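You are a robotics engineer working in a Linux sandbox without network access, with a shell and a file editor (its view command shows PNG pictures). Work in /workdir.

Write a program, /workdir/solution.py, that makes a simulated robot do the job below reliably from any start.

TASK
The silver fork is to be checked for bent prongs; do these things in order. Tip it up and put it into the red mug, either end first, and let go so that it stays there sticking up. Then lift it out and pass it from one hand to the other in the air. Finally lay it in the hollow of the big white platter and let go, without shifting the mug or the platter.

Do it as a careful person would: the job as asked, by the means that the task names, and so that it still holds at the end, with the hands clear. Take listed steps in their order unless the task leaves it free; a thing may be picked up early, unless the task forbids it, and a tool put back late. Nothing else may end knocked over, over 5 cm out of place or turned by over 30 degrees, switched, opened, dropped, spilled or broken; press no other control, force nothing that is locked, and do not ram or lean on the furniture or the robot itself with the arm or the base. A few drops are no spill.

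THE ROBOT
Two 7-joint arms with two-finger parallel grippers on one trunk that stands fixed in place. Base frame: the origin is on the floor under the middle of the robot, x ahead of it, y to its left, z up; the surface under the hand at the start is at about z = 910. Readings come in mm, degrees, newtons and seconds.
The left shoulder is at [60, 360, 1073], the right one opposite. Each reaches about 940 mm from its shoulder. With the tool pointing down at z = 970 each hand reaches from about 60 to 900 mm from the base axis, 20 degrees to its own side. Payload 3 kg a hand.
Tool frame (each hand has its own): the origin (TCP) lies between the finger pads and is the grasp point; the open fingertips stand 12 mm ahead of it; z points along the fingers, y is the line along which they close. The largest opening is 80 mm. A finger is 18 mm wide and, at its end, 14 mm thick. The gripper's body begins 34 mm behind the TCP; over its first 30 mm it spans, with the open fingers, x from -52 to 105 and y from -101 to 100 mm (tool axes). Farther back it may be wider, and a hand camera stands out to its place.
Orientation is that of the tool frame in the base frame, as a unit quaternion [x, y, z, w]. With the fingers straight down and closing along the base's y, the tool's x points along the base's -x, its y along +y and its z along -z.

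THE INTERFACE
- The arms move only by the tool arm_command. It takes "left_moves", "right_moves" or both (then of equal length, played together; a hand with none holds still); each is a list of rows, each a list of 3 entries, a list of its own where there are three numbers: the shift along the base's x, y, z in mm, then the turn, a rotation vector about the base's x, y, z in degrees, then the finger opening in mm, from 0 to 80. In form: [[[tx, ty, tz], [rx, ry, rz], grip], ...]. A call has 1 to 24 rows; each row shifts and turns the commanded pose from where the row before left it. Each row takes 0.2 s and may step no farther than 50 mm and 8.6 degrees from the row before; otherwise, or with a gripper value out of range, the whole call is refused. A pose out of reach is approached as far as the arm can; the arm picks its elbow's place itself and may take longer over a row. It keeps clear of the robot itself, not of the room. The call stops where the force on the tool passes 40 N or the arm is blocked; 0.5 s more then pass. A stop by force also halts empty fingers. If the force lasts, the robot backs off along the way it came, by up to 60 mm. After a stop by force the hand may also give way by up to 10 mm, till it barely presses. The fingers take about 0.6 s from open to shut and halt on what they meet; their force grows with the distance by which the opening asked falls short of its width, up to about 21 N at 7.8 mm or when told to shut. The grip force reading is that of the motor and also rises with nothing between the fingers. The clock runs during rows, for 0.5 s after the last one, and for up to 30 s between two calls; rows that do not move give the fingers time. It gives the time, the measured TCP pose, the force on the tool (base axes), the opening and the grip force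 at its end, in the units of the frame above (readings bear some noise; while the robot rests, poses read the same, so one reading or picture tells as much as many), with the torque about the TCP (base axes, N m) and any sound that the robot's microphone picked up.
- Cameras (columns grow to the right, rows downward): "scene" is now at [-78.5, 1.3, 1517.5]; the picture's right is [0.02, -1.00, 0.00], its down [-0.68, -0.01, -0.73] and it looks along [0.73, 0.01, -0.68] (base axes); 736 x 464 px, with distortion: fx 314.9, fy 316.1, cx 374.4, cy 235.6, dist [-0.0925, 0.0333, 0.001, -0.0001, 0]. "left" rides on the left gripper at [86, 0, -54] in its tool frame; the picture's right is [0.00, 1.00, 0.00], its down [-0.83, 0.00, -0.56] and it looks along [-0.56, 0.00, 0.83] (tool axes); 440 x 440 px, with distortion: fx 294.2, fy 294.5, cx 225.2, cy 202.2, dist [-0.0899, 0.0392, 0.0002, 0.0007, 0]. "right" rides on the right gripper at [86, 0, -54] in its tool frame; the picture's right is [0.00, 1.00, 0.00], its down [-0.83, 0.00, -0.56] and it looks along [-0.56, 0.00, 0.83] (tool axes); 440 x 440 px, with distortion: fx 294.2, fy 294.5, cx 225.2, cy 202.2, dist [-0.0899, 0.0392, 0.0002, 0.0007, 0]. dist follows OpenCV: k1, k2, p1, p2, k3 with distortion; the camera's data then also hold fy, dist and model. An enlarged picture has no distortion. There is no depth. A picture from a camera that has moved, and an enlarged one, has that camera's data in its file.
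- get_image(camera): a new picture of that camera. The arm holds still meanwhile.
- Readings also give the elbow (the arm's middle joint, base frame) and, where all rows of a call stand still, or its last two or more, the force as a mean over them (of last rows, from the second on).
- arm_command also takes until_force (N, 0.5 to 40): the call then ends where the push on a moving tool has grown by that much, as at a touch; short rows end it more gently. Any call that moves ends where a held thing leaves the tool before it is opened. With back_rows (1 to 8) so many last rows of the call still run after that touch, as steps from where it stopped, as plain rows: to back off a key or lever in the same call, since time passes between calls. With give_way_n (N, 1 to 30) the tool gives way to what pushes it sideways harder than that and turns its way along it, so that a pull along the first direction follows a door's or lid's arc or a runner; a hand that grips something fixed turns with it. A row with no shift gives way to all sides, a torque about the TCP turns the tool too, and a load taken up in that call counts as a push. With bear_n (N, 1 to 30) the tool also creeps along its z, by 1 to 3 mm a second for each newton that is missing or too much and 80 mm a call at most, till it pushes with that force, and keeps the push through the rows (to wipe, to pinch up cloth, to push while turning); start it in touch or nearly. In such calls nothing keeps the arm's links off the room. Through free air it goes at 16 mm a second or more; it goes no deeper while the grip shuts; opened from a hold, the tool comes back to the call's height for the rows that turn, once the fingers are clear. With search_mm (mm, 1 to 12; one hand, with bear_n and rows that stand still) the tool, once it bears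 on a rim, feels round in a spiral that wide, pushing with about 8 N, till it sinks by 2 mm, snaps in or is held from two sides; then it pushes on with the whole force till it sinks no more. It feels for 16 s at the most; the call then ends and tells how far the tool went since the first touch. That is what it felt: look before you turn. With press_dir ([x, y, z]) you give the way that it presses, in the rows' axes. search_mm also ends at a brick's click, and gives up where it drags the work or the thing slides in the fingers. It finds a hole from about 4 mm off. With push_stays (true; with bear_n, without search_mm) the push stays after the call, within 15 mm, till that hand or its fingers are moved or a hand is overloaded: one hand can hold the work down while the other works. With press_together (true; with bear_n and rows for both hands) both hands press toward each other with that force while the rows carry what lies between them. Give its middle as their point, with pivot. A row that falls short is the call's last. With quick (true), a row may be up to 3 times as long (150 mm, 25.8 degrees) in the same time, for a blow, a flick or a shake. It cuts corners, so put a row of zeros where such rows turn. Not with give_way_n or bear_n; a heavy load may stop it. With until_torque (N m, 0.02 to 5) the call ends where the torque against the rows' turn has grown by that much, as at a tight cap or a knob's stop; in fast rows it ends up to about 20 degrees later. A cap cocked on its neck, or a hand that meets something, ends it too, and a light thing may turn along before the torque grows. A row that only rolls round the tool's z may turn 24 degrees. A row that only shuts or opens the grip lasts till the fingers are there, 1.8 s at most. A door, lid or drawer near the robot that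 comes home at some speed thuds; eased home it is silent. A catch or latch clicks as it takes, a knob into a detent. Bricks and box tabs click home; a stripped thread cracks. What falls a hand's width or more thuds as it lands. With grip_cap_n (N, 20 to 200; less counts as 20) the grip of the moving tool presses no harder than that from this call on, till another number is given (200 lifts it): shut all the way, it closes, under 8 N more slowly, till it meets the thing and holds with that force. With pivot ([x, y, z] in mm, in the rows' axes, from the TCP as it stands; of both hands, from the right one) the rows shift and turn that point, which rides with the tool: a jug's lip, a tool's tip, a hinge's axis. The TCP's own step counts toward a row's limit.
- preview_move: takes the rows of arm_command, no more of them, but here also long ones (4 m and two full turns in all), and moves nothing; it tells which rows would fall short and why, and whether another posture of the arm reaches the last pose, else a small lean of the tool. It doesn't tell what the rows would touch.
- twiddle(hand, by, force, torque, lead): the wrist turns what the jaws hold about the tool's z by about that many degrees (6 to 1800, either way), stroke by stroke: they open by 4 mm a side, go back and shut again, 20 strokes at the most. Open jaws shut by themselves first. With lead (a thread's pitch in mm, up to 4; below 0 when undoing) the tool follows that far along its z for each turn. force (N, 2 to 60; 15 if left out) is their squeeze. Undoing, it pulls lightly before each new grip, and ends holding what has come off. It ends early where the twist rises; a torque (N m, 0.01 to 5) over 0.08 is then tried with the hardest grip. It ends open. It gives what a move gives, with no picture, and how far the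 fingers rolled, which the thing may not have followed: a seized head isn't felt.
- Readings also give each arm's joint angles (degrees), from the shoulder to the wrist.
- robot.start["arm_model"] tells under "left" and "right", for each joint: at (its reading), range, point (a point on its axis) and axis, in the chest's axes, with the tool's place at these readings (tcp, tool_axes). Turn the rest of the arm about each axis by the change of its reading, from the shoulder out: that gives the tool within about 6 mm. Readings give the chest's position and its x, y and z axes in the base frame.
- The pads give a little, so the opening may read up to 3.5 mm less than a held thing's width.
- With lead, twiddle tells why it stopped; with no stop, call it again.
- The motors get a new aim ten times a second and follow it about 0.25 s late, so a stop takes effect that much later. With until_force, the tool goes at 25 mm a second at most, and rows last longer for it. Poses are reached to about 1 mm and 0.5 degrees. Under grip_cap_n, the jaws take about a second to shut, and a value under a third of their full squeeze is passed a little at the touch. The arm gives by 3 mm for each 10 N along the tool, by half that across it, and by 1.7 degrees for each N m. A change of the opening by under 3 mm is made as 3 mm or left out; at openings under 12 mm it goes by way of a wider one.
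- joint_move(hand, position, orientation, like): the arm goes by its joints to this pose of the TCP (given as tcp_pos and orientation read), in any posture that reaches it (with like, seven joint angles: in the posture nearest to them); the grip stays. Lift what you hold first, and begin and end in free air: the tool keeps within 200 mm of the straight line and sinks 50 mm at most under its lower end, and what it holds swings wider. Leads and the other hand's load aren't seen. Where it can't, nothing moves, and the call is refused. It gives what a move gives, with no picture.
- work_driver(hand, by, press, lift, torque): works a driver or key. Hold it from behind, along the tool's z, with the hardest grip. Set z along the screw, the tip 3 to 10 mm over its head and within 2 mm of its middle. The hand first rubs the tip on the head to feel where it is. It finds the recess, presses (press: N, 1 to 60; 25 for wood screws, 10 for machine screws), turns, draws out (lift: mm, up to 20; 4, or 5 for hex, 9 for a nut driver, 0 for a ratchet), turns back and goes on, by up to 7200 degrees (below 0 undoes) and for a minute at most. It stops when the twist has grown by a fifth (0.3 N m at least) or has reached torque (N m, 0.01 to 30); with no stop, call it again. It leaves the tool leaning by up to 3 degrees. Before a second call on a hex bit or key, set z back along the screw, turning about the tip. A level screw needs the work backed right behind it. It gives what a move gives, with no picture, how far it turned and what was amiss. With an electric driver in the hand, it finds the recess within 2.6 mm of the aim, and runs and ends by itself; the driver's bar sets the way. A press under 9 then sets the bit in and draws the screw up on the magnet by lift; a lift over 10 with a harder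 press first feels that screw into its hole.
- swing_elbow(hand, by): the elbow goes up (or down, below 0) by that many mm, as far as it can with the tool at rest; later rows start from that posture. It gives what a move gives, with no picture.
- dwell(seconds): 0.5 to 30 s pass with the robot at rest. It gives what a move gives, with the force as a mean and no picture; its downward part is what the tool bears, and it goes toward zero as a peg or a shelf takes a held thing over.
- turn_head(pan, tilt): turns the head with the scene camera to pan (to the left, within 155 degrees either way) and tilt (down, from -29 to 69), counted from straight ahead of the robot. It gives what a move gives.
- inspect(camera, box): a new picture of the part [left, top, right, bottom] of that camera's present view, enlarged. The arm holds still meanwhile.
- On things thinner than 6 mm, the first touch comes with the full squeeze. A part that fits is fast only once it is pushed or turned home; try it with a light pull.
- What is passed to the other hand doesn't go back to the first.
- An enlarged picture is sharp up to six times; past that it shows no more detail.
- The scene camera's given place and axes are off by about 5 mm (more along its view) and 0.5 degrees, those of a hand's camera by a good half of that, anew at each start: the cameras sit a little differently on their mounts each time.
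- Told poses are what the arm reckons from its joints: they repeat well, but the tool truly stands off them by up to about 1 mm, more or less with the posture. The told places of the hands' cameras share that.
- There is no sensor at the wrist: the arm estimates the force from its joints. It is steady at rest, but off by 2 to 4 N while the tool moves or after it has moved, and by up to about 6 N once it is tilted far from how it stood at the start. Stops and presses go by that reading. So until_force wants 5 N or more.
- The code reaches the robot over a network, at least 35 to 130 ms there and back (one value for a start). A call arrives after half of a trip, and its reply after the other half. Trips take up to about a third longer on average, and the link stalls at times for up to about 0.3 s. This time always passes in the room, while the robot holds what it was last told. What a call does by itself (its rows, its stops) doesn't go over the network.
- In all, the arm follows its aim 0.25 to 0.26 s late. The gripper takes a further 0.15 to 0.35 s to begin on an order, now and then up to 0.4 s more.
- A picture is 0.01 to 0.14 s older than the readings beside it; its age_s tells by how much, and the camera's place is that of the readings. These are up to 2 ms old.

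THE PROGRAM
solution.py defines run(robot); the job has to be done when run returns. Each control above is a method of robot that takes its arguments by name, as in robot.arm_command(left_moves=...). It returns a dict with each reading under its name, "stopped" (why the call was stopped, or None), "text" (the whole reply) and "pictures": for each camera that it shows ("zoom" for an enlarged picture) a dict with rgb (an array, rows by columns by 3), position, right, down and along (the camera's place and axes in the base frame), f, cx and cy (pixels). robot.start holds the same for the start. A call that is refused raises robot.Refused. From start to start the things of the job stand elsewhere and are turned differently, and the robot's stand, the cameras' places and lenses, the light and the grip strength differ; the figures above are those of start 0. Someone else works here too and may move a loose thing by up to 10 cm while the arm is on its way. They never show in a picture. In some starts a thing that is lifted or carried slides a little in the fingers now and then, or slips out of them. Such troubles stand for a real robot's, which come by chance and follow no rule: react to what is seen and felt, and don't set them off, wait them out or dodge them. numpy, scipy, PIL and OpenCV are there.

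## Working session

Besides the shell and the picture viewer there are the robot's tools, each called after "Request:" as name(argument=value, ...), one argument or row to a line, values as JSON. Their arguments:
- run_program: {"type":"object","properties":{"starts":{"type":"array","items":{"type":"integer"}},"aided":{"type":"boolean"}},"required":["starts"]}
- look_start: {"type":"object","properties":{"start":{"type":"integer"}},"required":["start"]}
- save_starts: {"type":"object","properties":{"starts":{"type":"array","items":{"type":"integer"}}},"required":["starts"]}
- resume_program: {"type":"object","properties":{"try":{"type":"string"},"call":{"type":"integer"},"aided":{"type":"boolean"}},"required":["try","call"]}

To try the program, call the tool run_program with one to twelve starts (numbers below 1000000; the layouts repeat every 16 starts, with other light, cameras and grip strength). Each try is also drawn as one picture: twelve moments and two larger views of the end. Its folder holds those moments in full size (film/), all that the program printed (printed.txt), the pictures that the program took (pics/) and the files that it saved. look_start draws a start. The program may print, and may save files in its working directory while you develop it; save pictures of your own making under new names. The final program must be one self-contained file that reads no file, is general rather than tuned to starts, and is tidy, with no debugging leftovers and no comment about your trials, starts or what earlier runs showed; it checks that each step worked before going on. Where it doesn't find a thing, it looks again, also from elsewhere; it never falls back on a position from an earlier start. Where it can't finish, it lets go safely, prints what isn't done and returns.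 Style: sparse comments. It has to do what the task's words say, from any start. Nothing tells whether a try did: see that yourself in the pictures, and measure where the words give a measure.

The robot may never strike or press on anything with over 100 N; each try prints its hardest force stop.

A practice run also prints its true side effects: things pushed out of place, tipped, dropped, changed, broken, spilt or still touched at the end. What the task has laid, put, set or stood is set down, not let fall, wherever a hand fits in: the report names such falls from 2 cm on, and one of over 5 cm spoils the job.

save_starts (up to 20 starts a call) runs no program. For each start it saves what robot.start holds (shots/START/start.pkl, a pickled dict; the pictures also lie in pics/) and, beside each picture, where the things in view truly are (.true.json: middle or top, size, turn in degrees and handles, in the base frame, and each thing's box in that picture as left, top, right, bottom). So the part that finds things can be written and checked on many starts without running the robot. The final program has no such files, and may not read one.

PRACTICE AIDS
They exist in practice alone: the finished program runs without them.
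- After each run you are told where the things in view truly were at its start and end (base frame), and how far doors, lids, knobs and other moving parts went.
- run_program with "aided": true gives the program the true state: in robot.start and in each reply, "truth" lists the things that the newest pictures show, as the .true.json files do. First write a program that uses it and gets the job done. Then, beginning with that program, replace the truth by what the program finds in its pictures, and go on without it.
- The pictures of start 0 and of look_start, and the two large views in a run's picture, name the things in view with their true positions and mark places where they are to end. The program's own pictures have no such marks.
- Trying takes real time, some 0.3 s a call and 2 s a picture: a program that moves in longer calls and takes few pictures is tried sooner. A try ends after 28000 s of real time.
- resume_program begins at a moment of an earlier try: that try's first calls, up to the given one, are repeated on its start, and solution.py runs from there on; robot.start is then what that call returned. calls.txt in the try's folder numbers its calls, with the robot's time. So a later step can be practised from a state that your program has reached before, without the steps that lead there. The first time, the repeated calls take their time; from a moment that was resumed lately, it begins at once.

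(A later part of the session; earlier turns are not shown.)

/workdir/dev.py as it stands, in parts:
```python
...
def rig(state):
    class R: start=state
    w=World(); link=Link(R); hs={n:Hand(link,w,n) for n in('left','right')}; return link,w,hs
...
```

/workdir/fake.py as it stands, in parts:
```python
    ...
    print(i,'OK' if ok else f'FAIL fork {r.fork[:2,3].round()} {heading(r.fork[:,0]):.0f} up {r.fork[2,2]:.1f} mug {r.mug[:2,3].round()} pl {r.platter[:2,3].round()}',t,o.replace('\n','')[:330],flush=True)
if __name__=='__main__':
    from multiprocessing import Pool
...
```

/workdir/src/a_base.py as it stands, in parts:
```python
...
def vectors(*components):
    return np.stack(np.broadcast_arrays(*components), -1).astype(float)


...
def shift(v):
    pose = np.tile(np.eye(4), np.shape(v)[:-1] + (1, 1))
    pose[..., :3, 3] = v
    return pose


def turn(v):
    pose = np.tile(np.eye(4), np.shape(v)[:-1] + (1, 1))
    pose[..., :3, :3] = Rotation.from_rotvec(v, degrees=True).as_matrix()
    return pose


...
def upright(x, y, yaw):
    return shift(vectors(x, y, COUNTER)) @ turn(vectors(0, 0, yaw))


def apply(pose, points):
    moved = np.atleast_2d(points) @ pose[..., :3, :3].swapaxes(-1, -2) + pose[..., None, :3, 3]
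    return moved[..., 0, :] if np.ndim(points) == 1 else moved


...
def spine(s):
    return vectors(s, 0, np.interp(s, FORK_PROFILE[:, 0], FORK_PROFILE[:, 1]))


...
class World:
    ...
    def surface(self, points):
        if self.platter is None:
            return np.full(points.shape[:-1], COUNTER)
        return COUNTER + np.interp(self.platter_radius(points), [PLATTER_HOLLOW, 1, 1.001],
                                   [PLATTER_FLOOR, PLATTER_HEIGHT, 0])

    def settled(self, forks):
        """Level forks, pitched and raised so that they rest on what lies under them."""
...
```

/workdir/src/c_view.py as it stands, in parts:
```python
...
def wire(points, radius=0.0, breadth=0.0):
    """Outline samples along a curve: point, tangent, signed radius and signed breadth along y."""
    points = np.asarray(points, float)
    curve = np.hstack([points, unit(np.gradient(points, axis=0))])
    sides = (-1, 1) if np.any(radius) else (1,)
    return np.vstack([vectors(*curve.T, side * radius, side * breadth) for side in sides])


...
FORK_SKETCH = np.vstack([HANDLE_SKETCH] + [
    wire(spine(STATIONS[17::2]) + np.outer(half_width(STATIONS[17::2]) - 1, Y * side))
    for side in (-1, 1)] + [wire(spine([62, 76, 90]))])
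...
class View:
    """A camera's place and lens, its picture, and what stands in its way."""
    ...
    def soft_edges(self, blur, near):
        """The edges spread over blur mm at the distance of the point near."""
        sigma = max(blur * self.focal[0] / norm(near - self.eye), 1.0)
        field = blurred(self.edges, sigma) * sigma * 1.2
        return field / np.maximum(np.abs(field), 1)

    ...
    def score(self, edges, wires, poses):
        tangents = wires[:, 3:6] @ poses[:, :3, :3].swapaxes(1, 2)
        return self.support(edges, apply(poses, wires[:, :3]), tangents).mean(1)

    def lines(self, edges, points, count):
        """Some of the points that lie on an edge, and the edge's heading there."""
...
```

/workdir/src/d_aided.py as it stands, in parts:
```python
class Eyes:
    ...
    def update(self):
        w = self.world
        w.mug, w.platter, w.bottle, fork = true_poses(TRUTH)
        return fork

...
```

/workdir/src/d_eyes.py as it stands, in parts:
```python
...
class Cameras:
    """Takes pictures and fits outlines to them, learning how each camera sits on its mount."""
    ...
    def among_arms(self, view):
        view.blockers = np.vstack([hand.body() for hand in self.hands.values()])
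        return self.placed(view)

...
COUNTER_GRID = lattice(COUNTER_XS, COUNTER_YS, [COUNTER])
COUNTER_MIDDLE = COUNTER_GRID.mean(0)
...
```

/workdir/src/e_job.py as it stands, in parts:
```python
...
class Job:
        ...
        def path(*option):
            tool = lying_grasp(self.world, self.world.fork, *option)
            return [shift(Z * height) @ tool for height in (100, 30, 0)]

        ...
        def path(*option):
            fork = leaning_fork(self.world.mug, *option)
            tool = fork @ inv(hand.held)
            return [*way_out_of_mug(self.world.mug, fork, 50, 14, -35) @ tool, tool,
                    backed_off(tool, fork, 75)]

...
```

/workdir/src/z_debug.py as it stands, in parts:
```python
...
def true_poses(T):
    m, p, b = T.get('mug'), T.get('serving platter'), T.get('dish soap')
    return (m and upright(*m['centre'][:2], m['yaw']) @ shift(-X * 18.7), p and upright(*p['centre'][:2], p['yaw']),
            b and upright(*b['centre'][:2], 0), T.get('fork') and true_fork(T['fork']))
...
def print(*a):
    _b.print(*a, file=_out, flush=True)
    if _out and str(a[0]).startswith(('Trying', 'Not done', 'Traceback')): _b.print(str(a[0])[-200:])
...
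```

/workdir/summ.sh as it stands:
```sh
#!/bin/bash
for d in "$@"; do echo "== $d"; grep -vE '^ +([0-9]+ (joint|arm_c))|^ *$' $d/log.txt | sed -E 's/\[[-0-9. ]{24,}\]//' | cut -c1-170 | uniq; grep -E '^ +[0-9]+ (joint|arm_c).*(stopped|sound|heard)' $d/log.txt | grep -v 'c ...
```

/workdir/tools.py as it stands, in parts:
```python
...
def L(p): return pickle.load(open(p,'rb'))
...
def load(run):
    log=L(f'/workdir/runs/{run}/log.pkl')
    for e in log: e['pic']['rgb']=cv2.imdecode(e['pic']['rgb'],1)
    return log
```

```bash
cd /workdir && ./summ.sh runs/013_start9 runs/013_start11 runs/013_start7 runs/013_start4| grep -vE 'fit.*OK 0.[6-9]|get out of' | head -150; cat tmp/f1.txt tmp/f2.txt | cut -c1-250; cat tmp/ferr.txt
```

```text
== runs/013_start9
   rough [([543, -169, 909], 71), ([544, -168, 909], 71), ([466, -110, 909], 48), ([1087, 22, 924], 40), ([1087, 73, 924], 39), ([704, -81, 1001], 16)]
   go right pick up the fork 0.65 [36, 11, -1, 111, -29, 80, -46]
PLAN right pick up the fork [-42, 55, 180]
   go right stand the fork in the mug 2.07 [41, 40, -25, 51, -12, 95, 96]
PLAN right stand the fork in the mug [285, 180, 24]
   go right lift the fork out 1.32 [7, 30, 1, 71, 29, 83, 80]
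PLAN right lift the fork out [-72, 0, 180]
   go right hold the fork out 1.58 [19, 9, 1, 116, 78, 60, 60]
   go left take the fork 1.06 [14, 3, -2, 121, 75, 65, 61]
PLAN left take the fork [-24, 128, 0]
   go left lay the fork in the platter 0.4 [10, 13, 2, 124, -47, 7, -128]
PLAN left lay the fork in the platter [0, 0]
   !! MOVED serving platter [689.0, 173.0, 924.0] [689.0, 171.0, 924.0] 176.0 176.0 call 123 arm_command
cpu 71 pics 83
== runs/013_start11
   rough [([640, -172, 909], 64), ([641, -172, 909], 64), ([1134, 105, 925], 40), ([1137, -15, 924], 40), ([1134, 65, 924], 39), ([736, -178, 995], 9)]
   go right pick up the fork 0.18 [6, 7, 1, 121, 45, 51, 78]
PLAN right pick up the fork [-42, 55, 180]
   go right stand the fork in the mug 1.73 [7, 38, 12, 51, 20, 98, -102]
PLAN right stand the fork in the mug [120, 180, 24]
   go right lift the fork out 1.13 [51, 37, -8, 77, -62, 93, -63]
PLAN right lift the fork out [-72, -42, 180]
   fit 15 mug  OK 0.59 [ 739. -149.  910.] 35 err [-1, -3, 0, 0, 0, 1] 
   fit 16 fork  REJECT 0.15 [ 718. -119.  991.] -46 err [2, -4, 1, -14, -4, 7] moved 17
   rough [([517, 77, 907], 36), ([517, 35, 907], 35), ([517, 35, 907], 33), ([516, -29, 908], 32), ([515, 16, 908], 31), ([723, -117, 996], 28)]
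   fit 16 fork  REJECT 0.3 [515.  74. 908.] 89 err [-57, -84, -274, -84, -27, 129] moved 417
Trying again: the fork is out of sight.
   fit 17 mug  OK 0.59 [ 739. -147.  910.] 35 err [0, -1, 0, 0, 0, 1] 
   rough [([722, -110, 991], 52), ([518, -39, 906], 44), ([519, -57, 906], 42), ([1136, 85, 924], 38), ([1137, 66, 923], 38), ([1137, -17, 923], 38)]
   go right lift the fork out 1.19 [56, 50, -11, 73, -76, 104, -57]
PLAN right lift the fork out [-72, -65, 180]
   fit 20 mug  OK 0.5 [ 739. -149.  910.] 35 err [-1, -3, 0, 0, 0, 1] 
   fit 21 fork  REJECT 0.47 [ 721. -115.  995.] -59 err [-2, 0, 1, 0, 0, 0] moved 5
   rough [([729, -115, 993], 39), ([1137, -162, 924], 38), ([1138, -121, 924], 34), ([1138, -171, 923], 34), ([1137, -204, 925], 33), ([1136, -218, 925], 32)]
   fit 21 fork  REJECT 0.23 [1139. -161.  924.] 97 err [182, 338, 184, 16, 120, 30] moved 517
Trying again: the fork is out of sight.
   rough [([701, -133, 990], 49), ([518, -34, 906], 43), ([1137, -49, 925], 39), ([1135, -64, 926], 39), ([1136, 85, 924], 39), ([1137, 103, 923], 38)]
   go right lift the fork out 1.13 [27, 3, 1, 113, -29, 48, -114]
PLAN right lift the fork out [-72, 0, 180]
   fit 25 mug  OK 0.53 [ 740. -149.  910.] 35 err [0, -3, 0, 0, 0, 1] 
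   fit 27 mug  OK 0.54 [ 739. -149.  910.] 35 err [-1, -3, 0, 0, 0, 1] 
   go right hold the fork out 1.41 [24, 11, -3, 101, 54, 60, 86]
   go left take the fork 0.86 [2, 16, 2, 113, 91, 86, 51]
PLAN left take the fork [-24, 128, 0]
   go left lay the fork in the platter 0.35 [16, 39, -7, 78, 47, 61, 84]
PLAN left lay the fork in the platter [0, 180]
   go left lay the fork in the platter 0.44 [9, 34, 6, 86, 41, 47, 79]
PLAN left lay the fork in the platter [0, 180]
   go left lay the fork in the platter 1.41 [32, 49, -14, 59, -29, 77, -103]
PLAN left lay the fork in the platter [0, -42]
   !! MOVED serving platter [809.0, 135.0, 924.0] [815.0, 132.0, 924.0] 95.0 94.0 call 216 arm_command
cpu 143 pics 151
== runs/013_start7
   rough [([634, -89, 909], 65), ([519, -100, 908], 45), ([1137, 58, 924], 41), ([1137, 39, 923], 41), ([1138, 56, 923], 40), ([859, -158, 1007], 23)]
   go right pick up the fork 0.73 [25, 36, -1, 71, 3, 88, 8]
PLAN right pick up the fork [-42, 75, 180]
   fit 4 mug  REJECT 0.5 [ 817. -163.  910.] -115 err [1, 3, 0, 0, 0, -2] 
   fit 6 mug  REJECT 0.25 [ 874. -235.  910.] 0 err [45, 84, 0, 0, 0, 113] 
   go right stand the fork in the mug 4.03 [-13, 21, 15, 101, 110, 64, -129]
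PLAN right stand the fork in the mug [240, 0, 0]
   go right lift the fork out 1.09 [3, 17, 1, 90, 27, 57, -61]
PLAN right lift the fork out [-72, 0, 180]
   go right hold the fork out 1.29 [8, 27, 4, 90, 62, 84, 58]
   go left take the fork 1.07 [20, 3, 2, 121, 85, 41, 70]
PLAN left take the fork [-24, 128, 0]
   go left lay the fork in the platter 0.39 [13, 16, -1, 119, -54, 11, -115]
PLAN left lay the fork in the platter [0, 180]
cpu 73 pics 91
== runs/013_start4
   rough [([630, -174, 908], 65), ([1178, 130, 911], 44), ([1184, 70, 924], 38), ([1185, 36, 923], 38), ([1183, 92, 924], 37), ([915, -155, 1013], 25)]
   go right pick up the fork 0.1 [3, 23, 3, 95, 30, 81, 53]
PLAN right pick up the fork [-42, 55, 180]
   go right stand the fork in the mug 3.62 [-11, 25, 17, 94, 115, 48, -133]
PLAN right stand the fork in the mug [225, 0, 24]
   go right lift the fork out 1.63 [5, 30, 0, 72, 17, 62, -48]
PLAN right lift the fork out [-72, -20, 180]
   go right hold the fork out 1.74 [8, 32, 6, 74, 57, 88, 71]
   go left take the fork 1.44 [13, 16, 15, 86, 11, 63, -47]
PLAN left take the fork [-24, 62, 180]
   go left lay the fork in the platter 0.6 [9, 48, 0, 66, -6, 38, -169]
PLAN left lay the fork in the platter [0, 0]
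cpu 60 pics 78
17 OK 14  r:pick 8.07[-55,105,180] r:hold 7.64 l:take 7.08[-8,90,0] l:layaside 0.3[640.0,160.0,225.0] l:pick 0.16[-42,55,180] l:lay 2.46[30,160]
16 OK 15  r:pick 8.55[-42,65,0] r:hold 2.72 l:take 1.94[-8,76,0] l:lay 0.16[0,0]
18 OK 19  r:pick 8.31[-55,120,0] r:hold 1.91 l:take 1.49[-8,104,0] l:lay 0.15[0,180]
20 OK 11  r:pick 8.13[-55,55,180] r:hold 2.94 l:take 2.09[-8,62,180] l:lay 0.91[-14,0]
19 FAIL fork [755. -42.] 159 up 1.0 mug [886. -51.] pl [742. 151.] 58  r:pick 8.81[-42,105,180] r:layaside 0.13[640.0,-320.0,135.0] r:pick 8.03[-55,90,180] r:layaside 0.07[640.0,-320.0,135.0] r:pick 8.02[-55,90,180] r:layaside 0.07[640.0,-320.0,135.0
21 FAIL fork [ 706. -122.] -15 up 1.0 mug [ 896. -231.] pl [710.  72.] 53  r:pick 8.44[-55,90,0] r:layaside 0.2[640.0,-320.0,135.0] r:pick 8.02[-55,90,0] r:layaside 0.18[640.0,-320.0,135.0] r:pick 8.02[-55,90,0] r:layaside 0.18[640.0,-320.0,135.0] r:
22 FAIL fork [703.  62.] -171 up 1.0 mug [ 794. -288.] pl [757.  45.] 51  r:pick 8.24[-55,120,0] r:layaside 0.56[640.0,-320.0,315.0] r:pick 8.03[-55,105,0] r:layaside 0.41[640.0,-320.0,315.0] r:pick 8.03[-55,105,0] r:layaside 0.41[640.0,-320.0,315.0]
24 FAIL fork [ 751. -140.] 120 up -1.0 mug [ 832. -159.] pl [807. 157.] 20 SETBACK the left hand has no way to pick up the fork
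25 OK 68  r:pick 9.13[-55,65,180] r:hold 1.74 l:take 1.23[-8,76,180] l:lay 0.16[0,180]
23 FAIL fork [650. -95.] -102 up 1.0 mug [ 814. -161.] pl [710. 181.] 119  r:pick 8.07[-55,90,180] r:layaside 0.19[640.0,-160.0,270.0] r:pick 8.04[-55,75,180] r:layaside 0.17[640.0,-160.0,270.0] r:pick 8.03[-55,75,180] r:layaside 0.17[640.0,-160.0,27
27 FAIL fork [ 603. -100.] 106 up 1.0 mug [ 738. -146.] pl [809. 135.] 98  r:pick 8.84[-22,120,0] r:layaside 0.25[640.0,-320.0,135.0] r:pick 8.04[-55,90,0] r:layaside 0.22[640.0,-320.0,135.0] r:pick 8.02[-55,90,0] r:layaside 0.22[640.0,-320.0,135.0] 
26 FAIL fork [640.  26.] 86 up 1.0 mug [ 597. -142.] pl [830. 123.] 103  r:pick 8.46[-55,120,0] r:layaside 0.27[760.0,-320.0,90.0] r:pick 8.04[-55,105,0] r:layaside 0.27[760.0,-320.0,90.0] r:pick 8.04[-55,105,0] r:layaside 0.27[760.0,-320.0,90.0] r:p
28 FAIL fork [819.  88.] -168 up 1.0 mug [ 864. -291.] pl [959.  93.] 26  l:pick 2.72[-42,120,0] l:layaside 0.35[640.0,-160.0,135.0] r:pick 12.06[-55,105,0]SETBACK the left hand has no way to get out of the way
29 OK 25  r:pick 2.09[-68,55,0] r:hold 1.38 l:take 1.0[-24,76,180] l:lay 0.2[0,0]
31 OK 35  r:pick 8.07[-55,105,0] r:hold 2.32 l:take 1.9[-8,128,0] l:lay 0.91[0,20]
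32 FAIL fork [842.  18.] -61 up 1.0 mug [735.  -7.] pl [904. 183.] 15 SETBACK the left hand has no way to pick up the fork
30 FAIL fork [ 682. -123.] 144 up 1.0 mug [ 896. -177.] pl [848. 144.] 97  r:pick 8.09[-55,105,0] r:layaside 0.18[640.0,-320.0,135.0] r:pick 8.03[-55,90,0] r:layaside 0.17[640.0,-320.0,135.0] r:pick 8.02[-55,90,0] r:layaside 0.17[640.0,-320.0,135.0] 
34 FAIL fork [820.  75.] -172 up 1.0 mug [ 756. -249.] pl [820. 177.] 19 SETBACK the left hand has no way to pick up the fork
33 FAIL fork [789. -14.] 73 up 1.0 mug [ 824. -162.] pl [909. 194.] 78  r:pick 9.5[-22,75,0] r:layaside 0.18[640.0,-320.0,135.0] r:pick 8.02[-55,90,0] r:layaside 0.18[640.0,-320.0,135.0] r:pick 8.02[-55,90,0] r:layaside 0.18[640.0,-320.0,135.0] r:pic
36 OK 35  r:pick 8.11[-55,65,0] r:hold 2.39 l:take 2.08[-8,128,0] l:lay 0.88[-14,180]
37 FAIL fork [ 845. -134.] 66 up -1.0 mug [ 896. -231.] pl [710.  72.] 19 SETBACK the left hand has no way to pick up the fork
35 FAIL fork [713.  77.] -68 up 1.0 mug [952. -97.] pl [742. 151.] 110  r:pick 8.94[-42,120,0] r:layaside 0.22[680.0,-320.0,90.0] r:pick 8.03[-55,105,0] r:layaside 0.16[680.0,-320.0,90.0] r:pick 8.02[-55,105,0] r:layaside 0.16[680.0,-320.0,90.0] r:pi
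38 OK 50  r:pick 9.24[-22,65,0] r:stand 3.28[135,0,24] r:lift 0.97[-72,0,0] r:hold 1.01 l:take 0.95[-24,90,180] l:lay 0.27[0,180]
39 FAIL fork [638. -93.] -21 up 1.0 mug [ 814. -161.] pl [777. 223.] 61  r:pick 8.07[-55,90,180] r:layaside 0.22[640.0,-320.0,315.0] r:pick 8.03[-55,90,180] r:layaside 0.21[640.0,-320.0,315.0] r:pick 8.03[-55,90,180] r:layaside 0.21[640.0,-320.0,315.
16 FAIL fork [846.  82.] 59 up -1.0 mug [659. -44.] pl [820. 186.] 1 SETBACK the left hand has no way to pick up the fork
17 OK 2  l:pick 0.19[-42,55,180] l:lay 2.98[30,160]
18 OK 2  l:pick 2.03[-42,105,180] l:lay 0.13[0,180]
19 OK 1  l:pick 1.23[-42,65,180] l:lay 0.29[0,180]
20 OK 2  l:pick 0.48[-42,55,180] l:lay 0.64[0,0]
21 OK 2  l:pick 1.05[-42,65,0] l:lay 1.81[-30,180]
22 OK 2  l:pick 1.22[-42,75,180] l:lay 0.38[0,0]
24 FAIL fork [ 751. -136.] 120 up -1.0 mug [ 832. -159.] pl [807. 157.] 1 SETBACK the left hand has no way to pick up the fork
23 OK 2  l:pick 0.65[-42,55,180] l:lay 0.61[0,0]
26 FAIL fork [759. -91.] -160 up -1.0 mug [ 687. -178.] pl [745. 155.] 0 SETBACK the left hand has no way to pick up the fork
25 OK 3  l:pick 1.14[-42,55,180] l:lay 0.62[0,180]
27 OK 4  l:pick 1.92[-22,90,180] l:lay 0.56[0,-20]
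29 OK 2  l:pick 1.16[-55,55,180] l:lay 0.82[0,0]
28 OK 6  l:pick 2.61[-42,105,180] l:layaside 0.28[640.0,160.0,225.0] l:pick 0.12[-42,55,180] l:lay 1.24[0,-20]
31 OK 6  l:pick 0.11[-42,55,180] l:lay 1.25[0,200]
30 OK 9  l:pick 1.81[-42,105,180] l:layaside 0.68[640.0,-80.0,0.0] l:pick 0.09[-42,55,180] l:lay 0.78[0,20]
33 FAIL fork [789.  40.] 73 up 1.0 mug [ 824. -162.] pl [909. 194.] 1 SETBACK the left hand has no way to pick up the fork
32 OK 9  l:pick 0.93[-42,55,180] l:lay 0.54[0,0]
34 OK 7  l:pick 1.94[-42,105,180] l:lay 0.26[0,180]
36 OK 6  l:pick 0.35[-42,55,180] l:lay 0.58[0,0]
37 FAIL fork [ 845. -127.] 66 up -1.0 mug [ 896. -231.] pl [710.  72.] 0 SETBACK the left hand has no way to pick up the fork
38 OK 2  l:pick 3.21[-42,120,0] l:lay 0.33[0,180]
39 OK 2  l:pick 0.14[-42,55,180] l:lay 0.46[0,0]
35 FAIL fork [713. 168.] -68 up 1.0 mug [952. -97.] pl [742. 151.] 23  l:pick 0.36[-42,55,0]SETBACK the left hand has no way to stand the fork in the mug
```

```bash
cd /workdir && grep -nE '^ +(11[5-9]|12[0-9]) |MOVED' runs/013_start9/log.txt | cut -c1-260; echo; awk '/PLAN left lay/{f=1} f' runs/013_start11/log.txt | cut -c1-260; cat show.py
```

```text
86:   115 arm_c left t 157.1 [712.9, 171.7, 949.0] [15, 23, -4, 117, -57, 4, -116] F [-0.5, 0.2, -0.1] w 8.0 | fork [689.0, 173.0, 949.0] 176.0 0 
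89:   121 arm_c left t 159.7 [713.2, 171.1, 940.6] [19, 24, -8, 116, -62, 5, -112] F [-1.0, -0.2, 0.1] w 8.0 | fork [689.0, 173.0, 940.0] 176.0 2 
90:   122 arm_c left t 162.3 [713.3, 171.6, 931.8] [20, 26, -9, 115, -64, 4, -110] F [-0.3, 0.1, 1.0] w 8.0 | fork [690.0, 173.0, 932.0] 176.0 2 stopped in row 10 (left hand): the force on the tool changed by as much as was asked; the commanded pose now l
91:   !! MOVED serving platter [689.0, 173.0, 924.0] [689.0, 171.0, 924.0] 176.0 176.0 call 123 arm_command
92:   123 arm_c left t 164.1 [713.2, 172.0, 932.4] [20, 26, -9, 115, -64, 4, -110] F [0.4, 1.1, 3.4] w 31.9 | fork [690.0, 173.0, 927.0] 176.0 0 
93:   124 arm_c left t 166.5 [688.8, 178.4, 1003.1] [13, 14, 0, 123, -52, 9, -123] F [0.3, 0.0, 0.1] w 31.9 | fork [690.0, 173.0, 927.0] 176.0 0 
95:   125 joint left t 169.1 [492.9, 291.8, 1225.5] [9, -32, -5, 133, 16, 63, -52] F [-1.5, 0.0, 0.4] w 31.9 | fork [690.0, 173.0, 927.0] 176.0 0 

PLAN left lay the fork in the platter [0, 180]
   fit 34 platter  OK 0.74 [809. 135. 910.] -85 err [0, 0, 0, 0, 1, -1] 
   fit 35 fork left OK 0.69 [782. 143. 991.] 96 err [0, 2, -2, 11, 1, 1] moved 4
   189 arm_c left t 258.9 [786.9, 119.5, 1004.4] [17, 39, -8, 78, 48, 61, 84] F [-0.1, -0.5, 1.0] w 8.2 | fork [784.0, 143.0, 1004.0] 96.0 1 
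   go left lay the fork in the platter 0.44 [9, 34, 6, 86, 41, 47, 79]
   190 joint left t 260.2 [786.2, 120.1, 1004.9] [9, 34, 6, 86, 42, 47, 79] F [0.4, -1.2, 0.2] w 8.2 | fork [784.0, 143.0, 1005.0] 95.0 11 
PLAN left lay the fork in the platter [0, 180]
   fit 36 platter  OK 0.73 [809. 135. 910.] -85 err [0, 0, 0, 0, 1, -1] 
   fit 37 fork left OK 0.64 [784. 143. 991.] 96 err [0, 3, -2, 17, 2, 1] moved 3
   197 arm_c left t 262.8 [786.1, 119.5, 1005.0] [9, 35, 5, 86, 41, 47, 79] F [0.7, -0.9, 0.0] w 8.2 | fork [784.0, 143.0, 1005.0] 94.0 11 
   go left lay the fork in the platter 1.41 [32, 49, -14, 59, -29, 77, -103]
   198 joint left t 264.2 [786.2, 119.7, 1065.4] [9, 31, 4, 83, 39, 53, 83] F [0.8, -0.3, 1.1] w 8.2 | fork [784.0, 143.0, 1066.0] 94.0 11 
   199 joint left t 266.5 [782.9, 119.1, 1035.7] [17, 37, -2, 73, 16, 63, 20] F [0.6, -0.8, 0.5] w 8.2 | fork [800.0, 126.0, 1050.0] 23.0 43 
   200 joint left t 268.8 [788.4, 139.8, 1028.4] [24, 43, -8, 63, -6, 73, -44] F [0.9, -0.5, 1.0] w 8.2 | fork [795.0, 121.0, 1040.0] -70.0 32 
   201 joint left t 271.2 [799.2, 160.3, 1065.3] [31, 49, -13, 52, -29, 84, -107] F [1.0, -0.9, -0.8] w 8.2 | fork [785.0, 142.0, 1066.0] -128.0 17 
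   202 joint left t 272.3 [799.3, 159.5, 1004.9] [31, 50, -13, 59, -30, 78, -103] F [0.7, -0.3, -0.8] w 8.2 | fork [785.0, 141.0, 1005.0] -128.0 17 
PLAN left lay the fork in the platter [0, -42]
   fit 38 platter  OK 0.69 [809. 136. 910.] -85 err [1, 0, 0, 0, 1, -1] 
   fit 39 fork left OK 0.62 [784. 144. 993.] -127 err [-2, 1, -2, 9, 0, 1] moved 6
   208 arm_c left t 275.1 [822.9, 152.3, 950.1] [31, 53, -14, 61, -31, 66, -94] F [0.6, 0.5, 0.7] w 8.2 | fork [809.0, 134.0, 949.0] -127.0 9 
   fit 40 platter  OK 0.66 [810. 135. 910.] -85 err [0, -1, 0, 0, 1, -1] 
   fit 41 fork left OK 0.67 [809. 135. 937.] -127 err [-1, 1, -2, 7, 2, 0] moved 1
   214 arm_c left t 277.4 [823.1, 153.4, 942.3] [31, 52, -14, 65, -31, 61, -91] F [-0.1, 0.1, 0.2] w 8.2 | fork [809.0, 135.0, 942.0] -127.0 6 
   215 arm_c left t 280.1 [823.5, 153.3, 932.8] [31, 53, -14, 65, -31, 61, -90] F [0.4, -0.5, 0.9] w 8.2 | fork [809.0, 134.0, 932.0] -127.0 6 stopped in row 11 (left hand): the force on the tool changed by as much as was asked; the commanded pose now l
   !! MOVED serving platter [809.0, 135.0, 924.0] [815.0, 132.0, 924.0] 95.0 94.0 call 216 arm_command
   216 arm_c left t 281.8 [823.4, 153.3, 933.4] [31, 53, -14, 65, -31, 61, -90] F [0.7, 0.1, 2.6] w 32.0 | fork [813.0, 132.0, 927.0] -128.0 0 
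   217 arm_c left t 284.2 [799.9, 158.9, 1003.8] [32, 43, -14, 72, -32, 64, -92] F [0.4, -1.5, -0.1] w 32.0 | fork [813.0, 132.0, 927.0] -128.0 0 
   go left get out of the way 0.09 [3, -32, -1, 133, 19, 64, -55]
   218 joint left t 287.2 [492.5, 291.6, 1225.3] [4, -32, -2, 133, 19, 64, -54] F [-0.5, 0.0, -0.5] w 32.0 | fork [813.0, 132.0, 927.0] -128.0 0 
   fit 42 platter  OK 0.79 [815. 132. 910.] -86 err [0, 0, 0, 0, 1, 0] 
   fit 43 fork  OK 0.7 [813. 132. 915.] -128 err [0, -1, -1, 0, 0, 0] moved 8
cpu 143 pics 151
from dev import *
run=sys.argv[1]; log=load(run); F=L(f'runs/{run}/fits.pkl'); ims=[]
link,w,hs=rig(log[0]['state'])
for n in map(int,sys.argv[2:]):
    fs=[f for f in F if f['tag'].get('n')==n]
    for i,e in enumerate(log):
        if e['tag'].get('n')==n:
            f=([f for f in fs if f['upto']>i] or fs[-1:])[0]; link.readings.update(e['state'])
            v=View(e['pic'],Cameras.NAMES.index(e['cam'])); v.pose=v.told@twist(f['errors'][v.camera]); v.mug=f['mug']; v.blockers=np.vstack([h.body() for h in hs.values()])
            W=dict(fork=FORK_WIRES,mug=MUG_WIRES,platter=PLATTER_WIRES)[e['tag']['name']]
            ims.append(draw(v,[(W[::2],f['pose'],(0,255,0))],f"{n} {e['cam']} {f['score']:.2f}",h=280))
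grid(ims[:15],'tmp/v.png',5 if len(ims)>9 else 3,280)
```

```bash
cd /workdir && ./py show.py 013_start11 16 21
```

```text
(no output)
```

View /workdir/tmp/v.png

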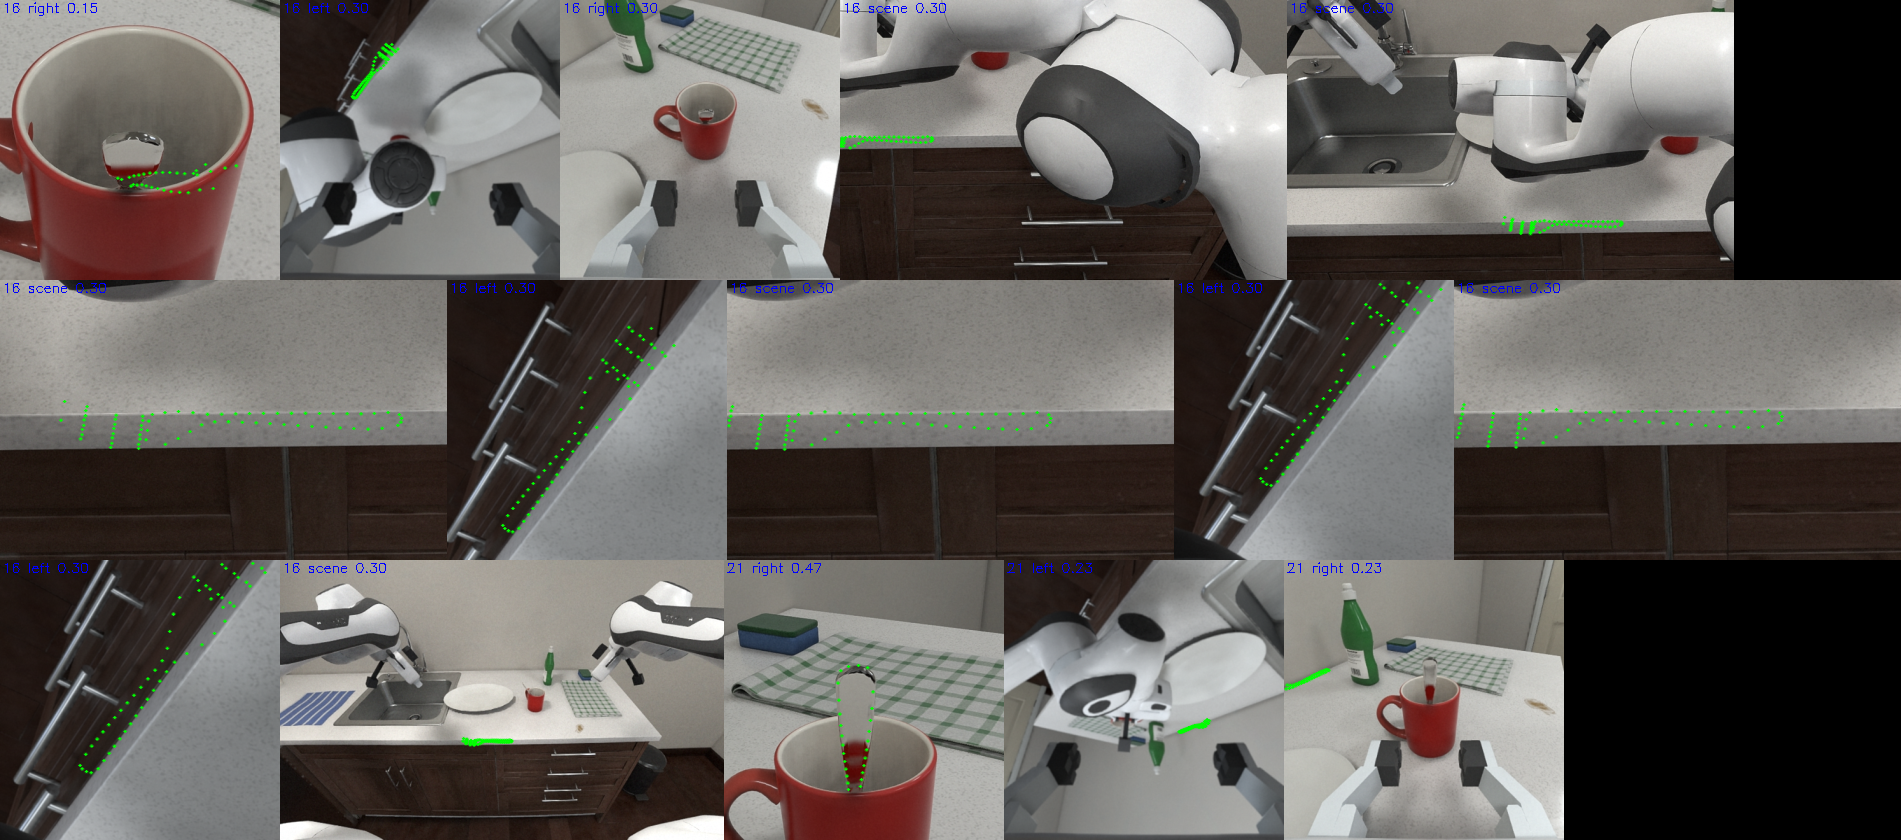

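```bash
cd /workdir && cat dev.py tools.py | head -120; ./py show.py 013_start12 3 43
```

```text
import sys,time,glob,os,json
from tools import L,grid,load,Image
for n in ('a_base','b_arm','c_view','d_eyes'):
    f=f'/workdir/src/{n}.py'
    if os.path.exists(f): exec(compile(''.join(l if '#DBG' not in l else '\n' for l in open(f)),f,'exec'))
_s=open('/workdir/src/z_debug.py').read(); exec(_s[:_s.index('class _Spy')])
def rig(state):
    class R: start=state
    w=World(); link=Link(R); hs={n:Hand(link,w,n) for n in('left','right')}; return link,w,hs
RUNS=['006_start0','006_start1','007_start2','007_start3','007_start4','007_start5','007_start6','007_start7','006_start8','007_start9','006_start10','007_start11','006_start12','007_start13','007_start14','007_start15']
class Replay:
    def __init__(s,run):
        s.log=load(run); st=dict(s.log[0]['state'],pictures={e['cam']:e['pic'] for e in s.log[:3]})
        s.link,s.w,s.hs=rig(st); s.cams=Cameras(s.link,s.w,list(s.hs.values()))
        s.groups={}
        for e in s.log[3:]: s.groups.setdefault(e['tag'].get('n'),[]).append(e)
    def view(s,e):
        s.link.readings.update(e['state']); return s.cams.among_arms(View(e['pic'],Cameras.NAMES.index(e['cam'])))
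def draw(v,items,text='',h=None):
    im=v.rgb.astype(np.uint8).copy(); k=1 if h is None else h/im.shape[0]
    im=cv2.resize(im,None,fx=k,fy=k,interpolation=cv2.INTER_AREA if k<1 else cv2.INTER_CUBIC)
    for wires,pose,col in items:
        p,t,n=outline(wires,pose,v.eye); seen=v.sees(p)
        for q in (v.project(p[seen])+.5)*k-.5: cv2.circle(im,tuple(int(round(x*8)) for x in q),8,col,-1,cv2.LINE_AA,3)
    cv2.putText(im,text,(2,12),0,.45,(0,0,255)); return im
import pickle,sys,numpy as np,cv2
from PIL import Image
def L(p): return pickle.load(open(p,'rb'))
def grid(ims,out,cols=3,h=440):
    ims=[cv2.resize(np.ascontiguousarray(i if i.ndim==3 else np.dstack([i]*3)),(int(round(i.shape[1]*h/i.shape[0])),h),interpolation=cv2.INTER_AREA) for i in ims]
    rows=[np.hstack(ims[i:i+cols]) for i in range(0,len(ims),cols)]
    w=max(r.shape[1] for r in rows)
    Image.fromarray(np.vstack([np.pad(r,((0,0),(0,w-r.shape[1]),(0,0))) for r in rows])).save(out)
sys.path.insert(0,'/workdir/src')
from explib import proj,Rot
def rect(p,o,u,v,ur,vr,s=8,step=10):
    U,V=np.meshgrid(np.arange(ur[0],ur[1],1/s),np.arange(vr[1],vr[0],-1/s))
    X=np.array(o)+U[...,None]*np.array(u)+V[...,None]*np.array(v)
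    m=proj(p,X).astype(np.float32); im=cv2.remap(p['rgb'],m[...,0],m[...,1],cv2.INTER_CUBIC); ov=im.copy()
    for a in range(int(np.ceil(ur[0]/step))*step,int(ur[1]),step):
        x=int((a-ur[0])*s); cv2.line(ov,(x,0),(x,im.shape[0]),(0,0,255),1); cv2.putText(im,str(a),(x+2,12),0,.4,(255,255,0));cv2.putText(ov,str(a),(x+2,12),0,.4,(255,255,0))
    for a in range(int(np.ceil(vr[0]/step))*step,int(vr[1]),step):
        y=int((vr[1]-a)*s); cv2.line(ov,(0,y),(im.shape[1],y),(0,0,255),1); cv2.putText(im,str(a),(2,y-2),0,.4,(255,255,0));cv2.putText(ov,str(a),(2,y-2),0,.4,(255,255,0))
    return cv2.addWeighted(im,.6,ov,.4,0)
def load(run):
    log=L(f'/workdir/runs/{run}/log.pkl')
    for e in log: e['pic']['rgb']=cv2.imdecode(e['pic']['rgb'],1)
    return log
```

View /workdir/tmp/v.png

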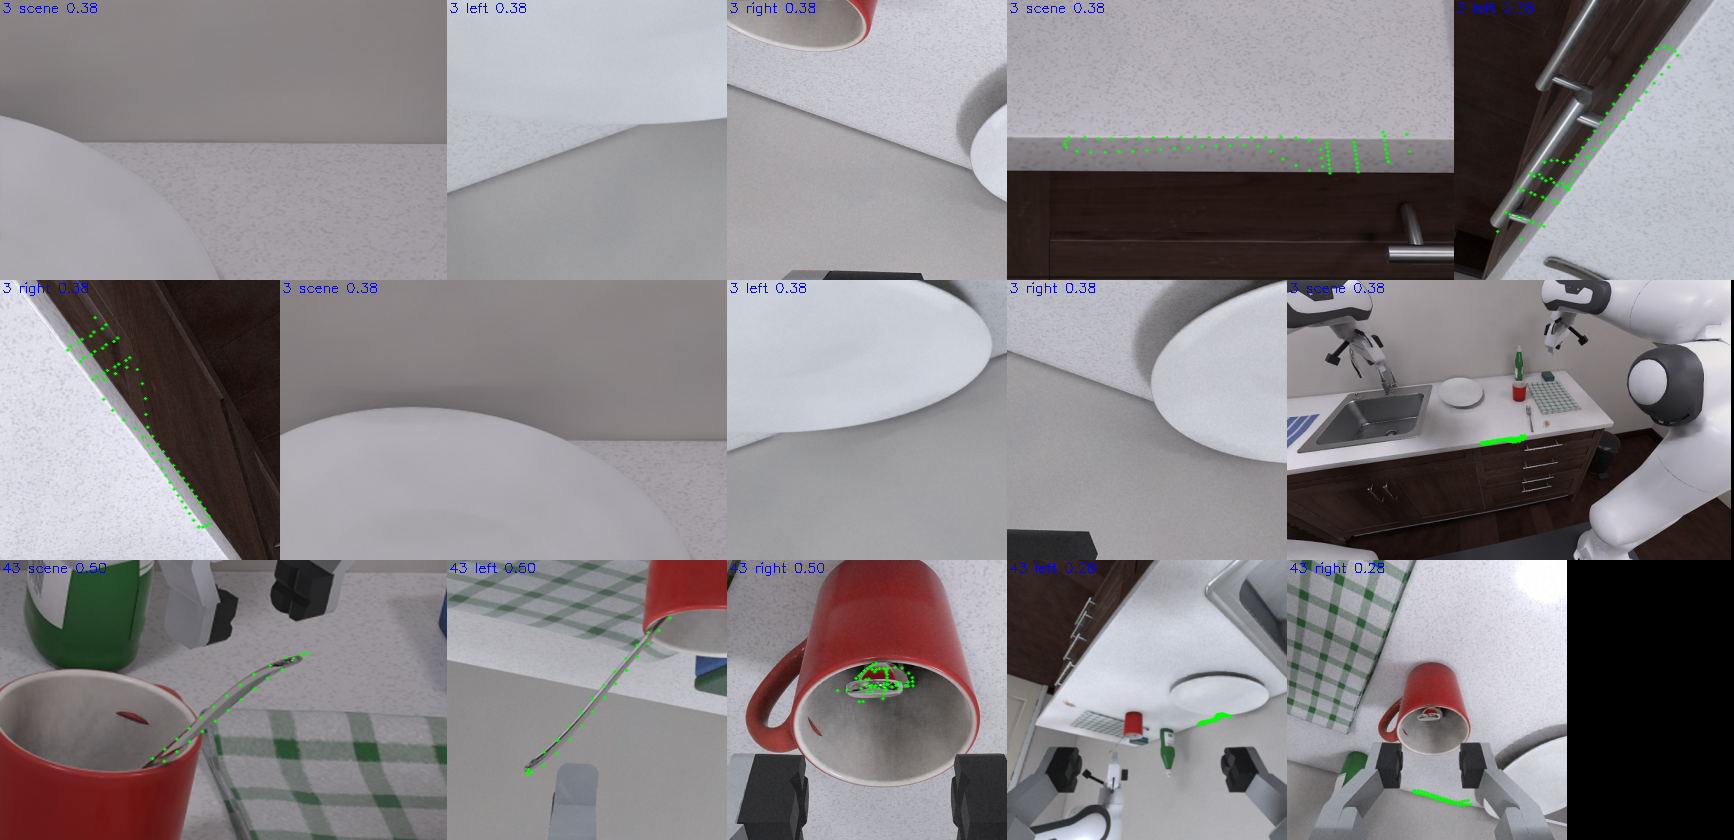

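```bash
cd /workdir && cat > tmp/collect.py <<'E'
from dev import *
import pickle
out=[]
for d in sorted(glob.glob('runs/01[0-9]_*'))+sorted(glob.glob('runs/02*')):
    run=d[5:]
    if not os.path.exists(d+'/fits.pkl'): continue
    log=load(run); F=L(d+'/fits.pkl'); seen=set()
    for i in range(3,len(log)-1):
        a,b=log[i],log[i+1]
        if a['cam']=='left' and not a['zoom'] and b['cam']=='right' and not b['zoom']:
            es=[a,b]+[e for e in log[i+2:i+4] if e['cam']=='scene' and e['zoom']]
            f=[f for f in F if f['upto']>i+4 and f['tag'].get('name')=='fork'] or F[-1:]
            m,p,bt,fk=true_poses(es[-1]['truth'])
            key=tuple(np.r_[fk[:3,3]//10,np.array(a['state']['left_tcp_pos'])//30,np.array(a['state']['right_tcp_pos'])//30])
            if key in seen: continue
            seen.add(key)
            out.append(dict(run=run,n=a['tag'].get('n'),es=es,errors=f[0]['cam'][0],cert=f[0]['cam'][1],mug=m,platter=p,fork=fk,start=dict(log[0]['state'],pictures={e['cam']:e['pic'] for e in log[:3]})))
            print(run,a['tag'].get('n'),len(es),fk[:3,3].round(),a['state']['right_tcp_pos'])
pickle.dump(out,open('tmp/overviews.pkl','wb'))
E
./py tmp/collect.py
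```

```text
011_start9 1 3 [ 545. -169.  910.] [493.0, -292.3, 1225.7]
012_start0 1 3 [ 866. -143.  910.] [493.0, -291.9, 1225.3]
012_start0 29 3 [ 641. -159. 1088.] [493.1, -291.8, 1225.4]
012_start0 40 2 [819. 187. 916.] [493.0, -291.8, 1225.4]
012_start3 1 3 [ 712. -149.  910.] [493.2, -291.8, 1225.2]
012_start3 30 2 [742. 150. 916.] [493.0, -291.5, 1225.8]
012_start9 1 3 [ 545. -169.  910.] [493.3, -291.6, 1225.4]
012_start9 22 3 [ 511.  270. 1160.] [493.0, -291.8, 1225.7]
013_start1 1 4 [ 622. -107.  910.] [493.2, -291.7, 1225.5]
013_start1 7 4 [ 700. -129.  910.] [631.5, -148.7, 954.5]
013_start1 10 4 [ 700. -129.  910.] [493.0, -291.7, 1225.6]
013_start11 1 4 [ 641. -171.  910.] [493.1, -291.9, 1225.5]
013_start11 16 4 [ 721. -115.  993.] [664.1, -16.0, 1082.4]
013_start11 19 4 [ 721. -115.  993.] [493.0, -291.8, 1225.6]
013_start11 21 4 [ 721. -115.  993.] [663.5, -10.4, 1049.2]
013_start11 24 4 [ 704. -135.  992.] [493.9, -291.7, 1225.0]
013_start12 1 4 [ 638. -255.  910.] [492.9, -292.2, 1225.3]
013_start12 6 4 [ 638. -255.  910.] [620.8, -329.3, 1269.5]
013_start12 9 4 [ 638. -255.  910.] [483.4, -240.4, 1272.7]
013_start12 25 4 [ 689. -218.  910.] [596.5, -249.2, 955.5]
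013_start12 28 4 [ 689. -218.  910.] [493.6, -291.5, 1225.4]
013_start12 43 4 [ 820. -255. 1003.] [781.2, -277.7, 1087.8]
013_start12 46 4 [ 820. -255. 1003.] [493.2, -292.0, 1225.6]
013_start12 49 4 [ 820. -255. 1003.] [620.8, -328.9, 1269.4]
013_start12 52 4 [ 820. -255. 1003.] [483.1, -240.6, 1272.8]
013_start4 1 4 [ 629. -174.  910.] [493.0, -291.5, 1225.7]
013_start7 1 4 [633. -89. 910.] [492.7, -291.7, 1225.5]
013_start7 4 4 [633. -89. 910.] [674.7, -78.7, 1024.2]
013_start7 6 4 [633. -89. 910.] [672.9, -78.5, 953.8]
013_start9 1 4 [ 545. -169.  910.] [493.1, -291.3, 1225.3]
```

```bash
cd /workdir && cat > tmp/s1.py <<'E'
from dev import *
O=L('tmp/overviews.pkl')
def setup(o):
    link,w,hs=rig(o['start']); cams=Cameras(link,w,list(hs.values())); cams.errors,cams.certainty=o['errors'],o['cert']
    w.mug,w.platter=o['mug'],o['platter']; vs=[]
    for e in o['es']:
        link.readings.update(e['state']); vs.append(cams.among_arms(View(e['pic'],Cameras.NAMES.index(e['cam']))))
    return w,cams,vs
def variant(views,world,beyond,k,count=3000):
    def poses_through(seeds, headings):
        return world.settled(np.vstack([
            upright(*seeds.T[:2], headings + half + skew) @ shift(X * 45) @ turn(X * roll)
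            for half, skew, roll in product((0, 180), (-10, -5, 0, 5, 10), (0, 180))]))
    points = vectors(*COUNTER_GRID.T[:2], world.surface(COUNTER_GRID) + 5)
    fields = [view.soft_edges(2.5, COUNTER_MIDDLE) for view in views]
    def sc(view,edges,p): return view.score(edges,FORK_SKETCH,p)-(k*view.score(edges,beyond,p).clip(0) if k else 0)
    poses = []
    for view, edges in zip(views, fields):
        seeds, headings = view.lines(edges, points, count)
        for first in range(0, len(seeds), 400):
            some = poses_through(seeds[first:first + 400], headings[first:first + 400])
            poses.extend(some[np.argsort(-sc(view,edges,some))[:300]])
    poses = np.reshape(poses, (-1, 4, 4))
    return poses,np.array([sc(view,edges,poses).clip(0) for view, edges in zip(views, fields)])
B1=np.vstack([wire(vectors([-160,-138,-116],0,3)),wire(vectors([116,138,160],0,8))])
def one(o):
    if len(o['es'])<3 or o['fork'][2,3]>930: return
    w,cams,vs=setup(o); line=f"{o['run']} {o['n']}"
    for k in (0,0.8):
        t=time.time(); poses,S=variant(vs,w,B1,k); s=S.mean(0)+S.max(0)/2
        e=norm(apply(poses,spine([-90,90]))[...,:2]-apply(o['fork'],spine([-90,90]))[:,:2],axis=-1).max(1)
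        near=norm(poses[:,:2,3]-o['fork'][:2,3],axis=1)<60
        i=np.where(e<15,s,-1).argmax(); j=np.where(~near,s,-1).argmax(); m=np.where(near&(e>15),s,-1).argmax()
        line+=f' | true {s[i]:.2f} {S[:,i].round(1)} near {s[m]:.2f} false {s[j]:.2f} {poses[j][:2,3].round()}' if e.min()<15 else ' | none'
    print(line,round(time.time()-t),flush=True)
if __name__=='__main__':
    from multiprocessing import Pool
    Pool(2).map(one,O,1)
E
./py tmp/s1.py
```

```text
011_start9 1 | true 0.82 [0.7 0.7 0. ] near 0.73 false 0.84 [469. -71.] | true 0.82 [0.7 0.7 0. ] near 0.73 false 0.79 [ 460. -103.] 3
012_start0 1 | true 1.11 [0.1 0.8 1. ] near 0.94 false 0.89 [512. -29.] | true 1.11 [0.1 0.8 1. ] near 0.93 false 0.74 [948. 264.] 4
012_start9 1 | true 0.90 [0.8 0.8 0. ] near 0.80 false 0.84 [469. -17.] | true 0.90 [0.8 0.8 0. ] near 0.79 false 0.80 [463. -75.] 4
012_start3 1 | true 0.81 [0.7 0.7 0. ] near 0.70 false 1.10 [1176.  -51.] | true 0.75 [0.6 0.7 0. ] near 0.70 false 0.93 [1182.  -55.] 5
013_start1 7 | true 0.93 [0.6 0.7 0.5 0.6] near 0.77 false 0.95 [1181.   11.] | true 0.95 [0.5 0.7 0.6 0.6] near 0.77 false 0.85 [1185.  -75.] 5
013_start1 1 | true 1.30 [0.8 0.7 0.9 0.9] near 0.93 false 1.14 [1181.   11.] | true 1.23 [0.8 0.7 0.8 0.9] near 0.91 false 0.96 [1181.  -65.] 6
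013_start1 10 | true 1.12 [0.6 0.6 0.8 0.8] near 0.91 false 1.13 [1180.   11.] | true 1.09 [0.5 0.5 0.8 0.8] near 0.93 false 0.95 [1188.  -41.] 7
013_start11 1 | true 1.20 [0.7 0.6 0.9 0.8] near 1.04 false 1.08 [1135.  -17.] | true 1.19 [0.7 0.5 0.9 0.8] near 1.04 false 0.92 [515. -97.] 6
013_start12 1 | true 0.96 [0.7 0.6 0.9 0. ] near 0.89 false 1.10 [1134.  -47.] | true 0.96 [0.7 0.6 0.9 0. ] near 0.87 false 0.98 [1118.   51.] 6
013_start12 6 | true 1.05 [0.7 0.6 0.9 0.1] near 0.98 false 1.16 [1124.  -44.] | true 1.05 [0.7 0.6 0.9 0.1] near 0.91 false 0.97 [1127.   75.] 6
013_start12 25 | true 0.69 [0.7 0.4 0.2 0.1] near 0.68 false 0.96 [1135.  -43.] | true 0.67 [0.7 0.4 0.2 0.1] near 0.68 false 0.83 [1111.   70.] 4
013_start12 9 | true 0.84 [0.  0.6 0.9 0. ] near 0.67 false 1.14 [1124.  -44.] | true 0.84 [0.  0.6 0.9 0. ] near 0.63 false 0.99 [1126.   71.] 6
013_start12 28 | true 1.26 [0.7 0.7 0.9 0.9] near 1.04 false 1.09 [1135.  -47.] | true 1.26 [0.7 0.7 0.9 0.9] near 0.98 false 1.01 [1108.   69.] 6
013_start4 1 | true 1.22 [0.6 0.7 0.9 0.8] near 0.92 false 1.10 [1179.  129.] | true 1.05 [0.6 0.6 0.7 0.7] near 0.81 false 0.92 [1186.   13.] 6
013_start7 4 | true 1.25 [0.7 0.7 0.9 0.9] near 1.13 false 0.92 [1136.  107.] | true 1.25 [0.7 0.7 0.9 0.9] near 1.12 false 0.75 [492. -75.] 5
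013_start7 1 | true 1.20 [0.7 0.4 0.9 0.9] near 0.95 false 1.13 [1135.   39.] | true 1.20 [0.7 0.4 0.9 0.9] near 0.95 false 0.91 [1143.    8.] 6
013_start7 6 | true 1.24 [0.7 0.6 0.9 0.9] near 1.02 false 0.90 [515. -49.] | true 1.24 [0.7 0.6 0.9 0.9] near 1.02 false 0.77 [515. -65.] 5
013_start9 1 | true 1.11 [0.6 0.7 0.8 0.5] near 1.01 false 1.10 [ 469. -107.] | true 1.06 [0.7 0.6 0.8 0.5] near 0.99 false 0.95 [468. -97.] 6
```

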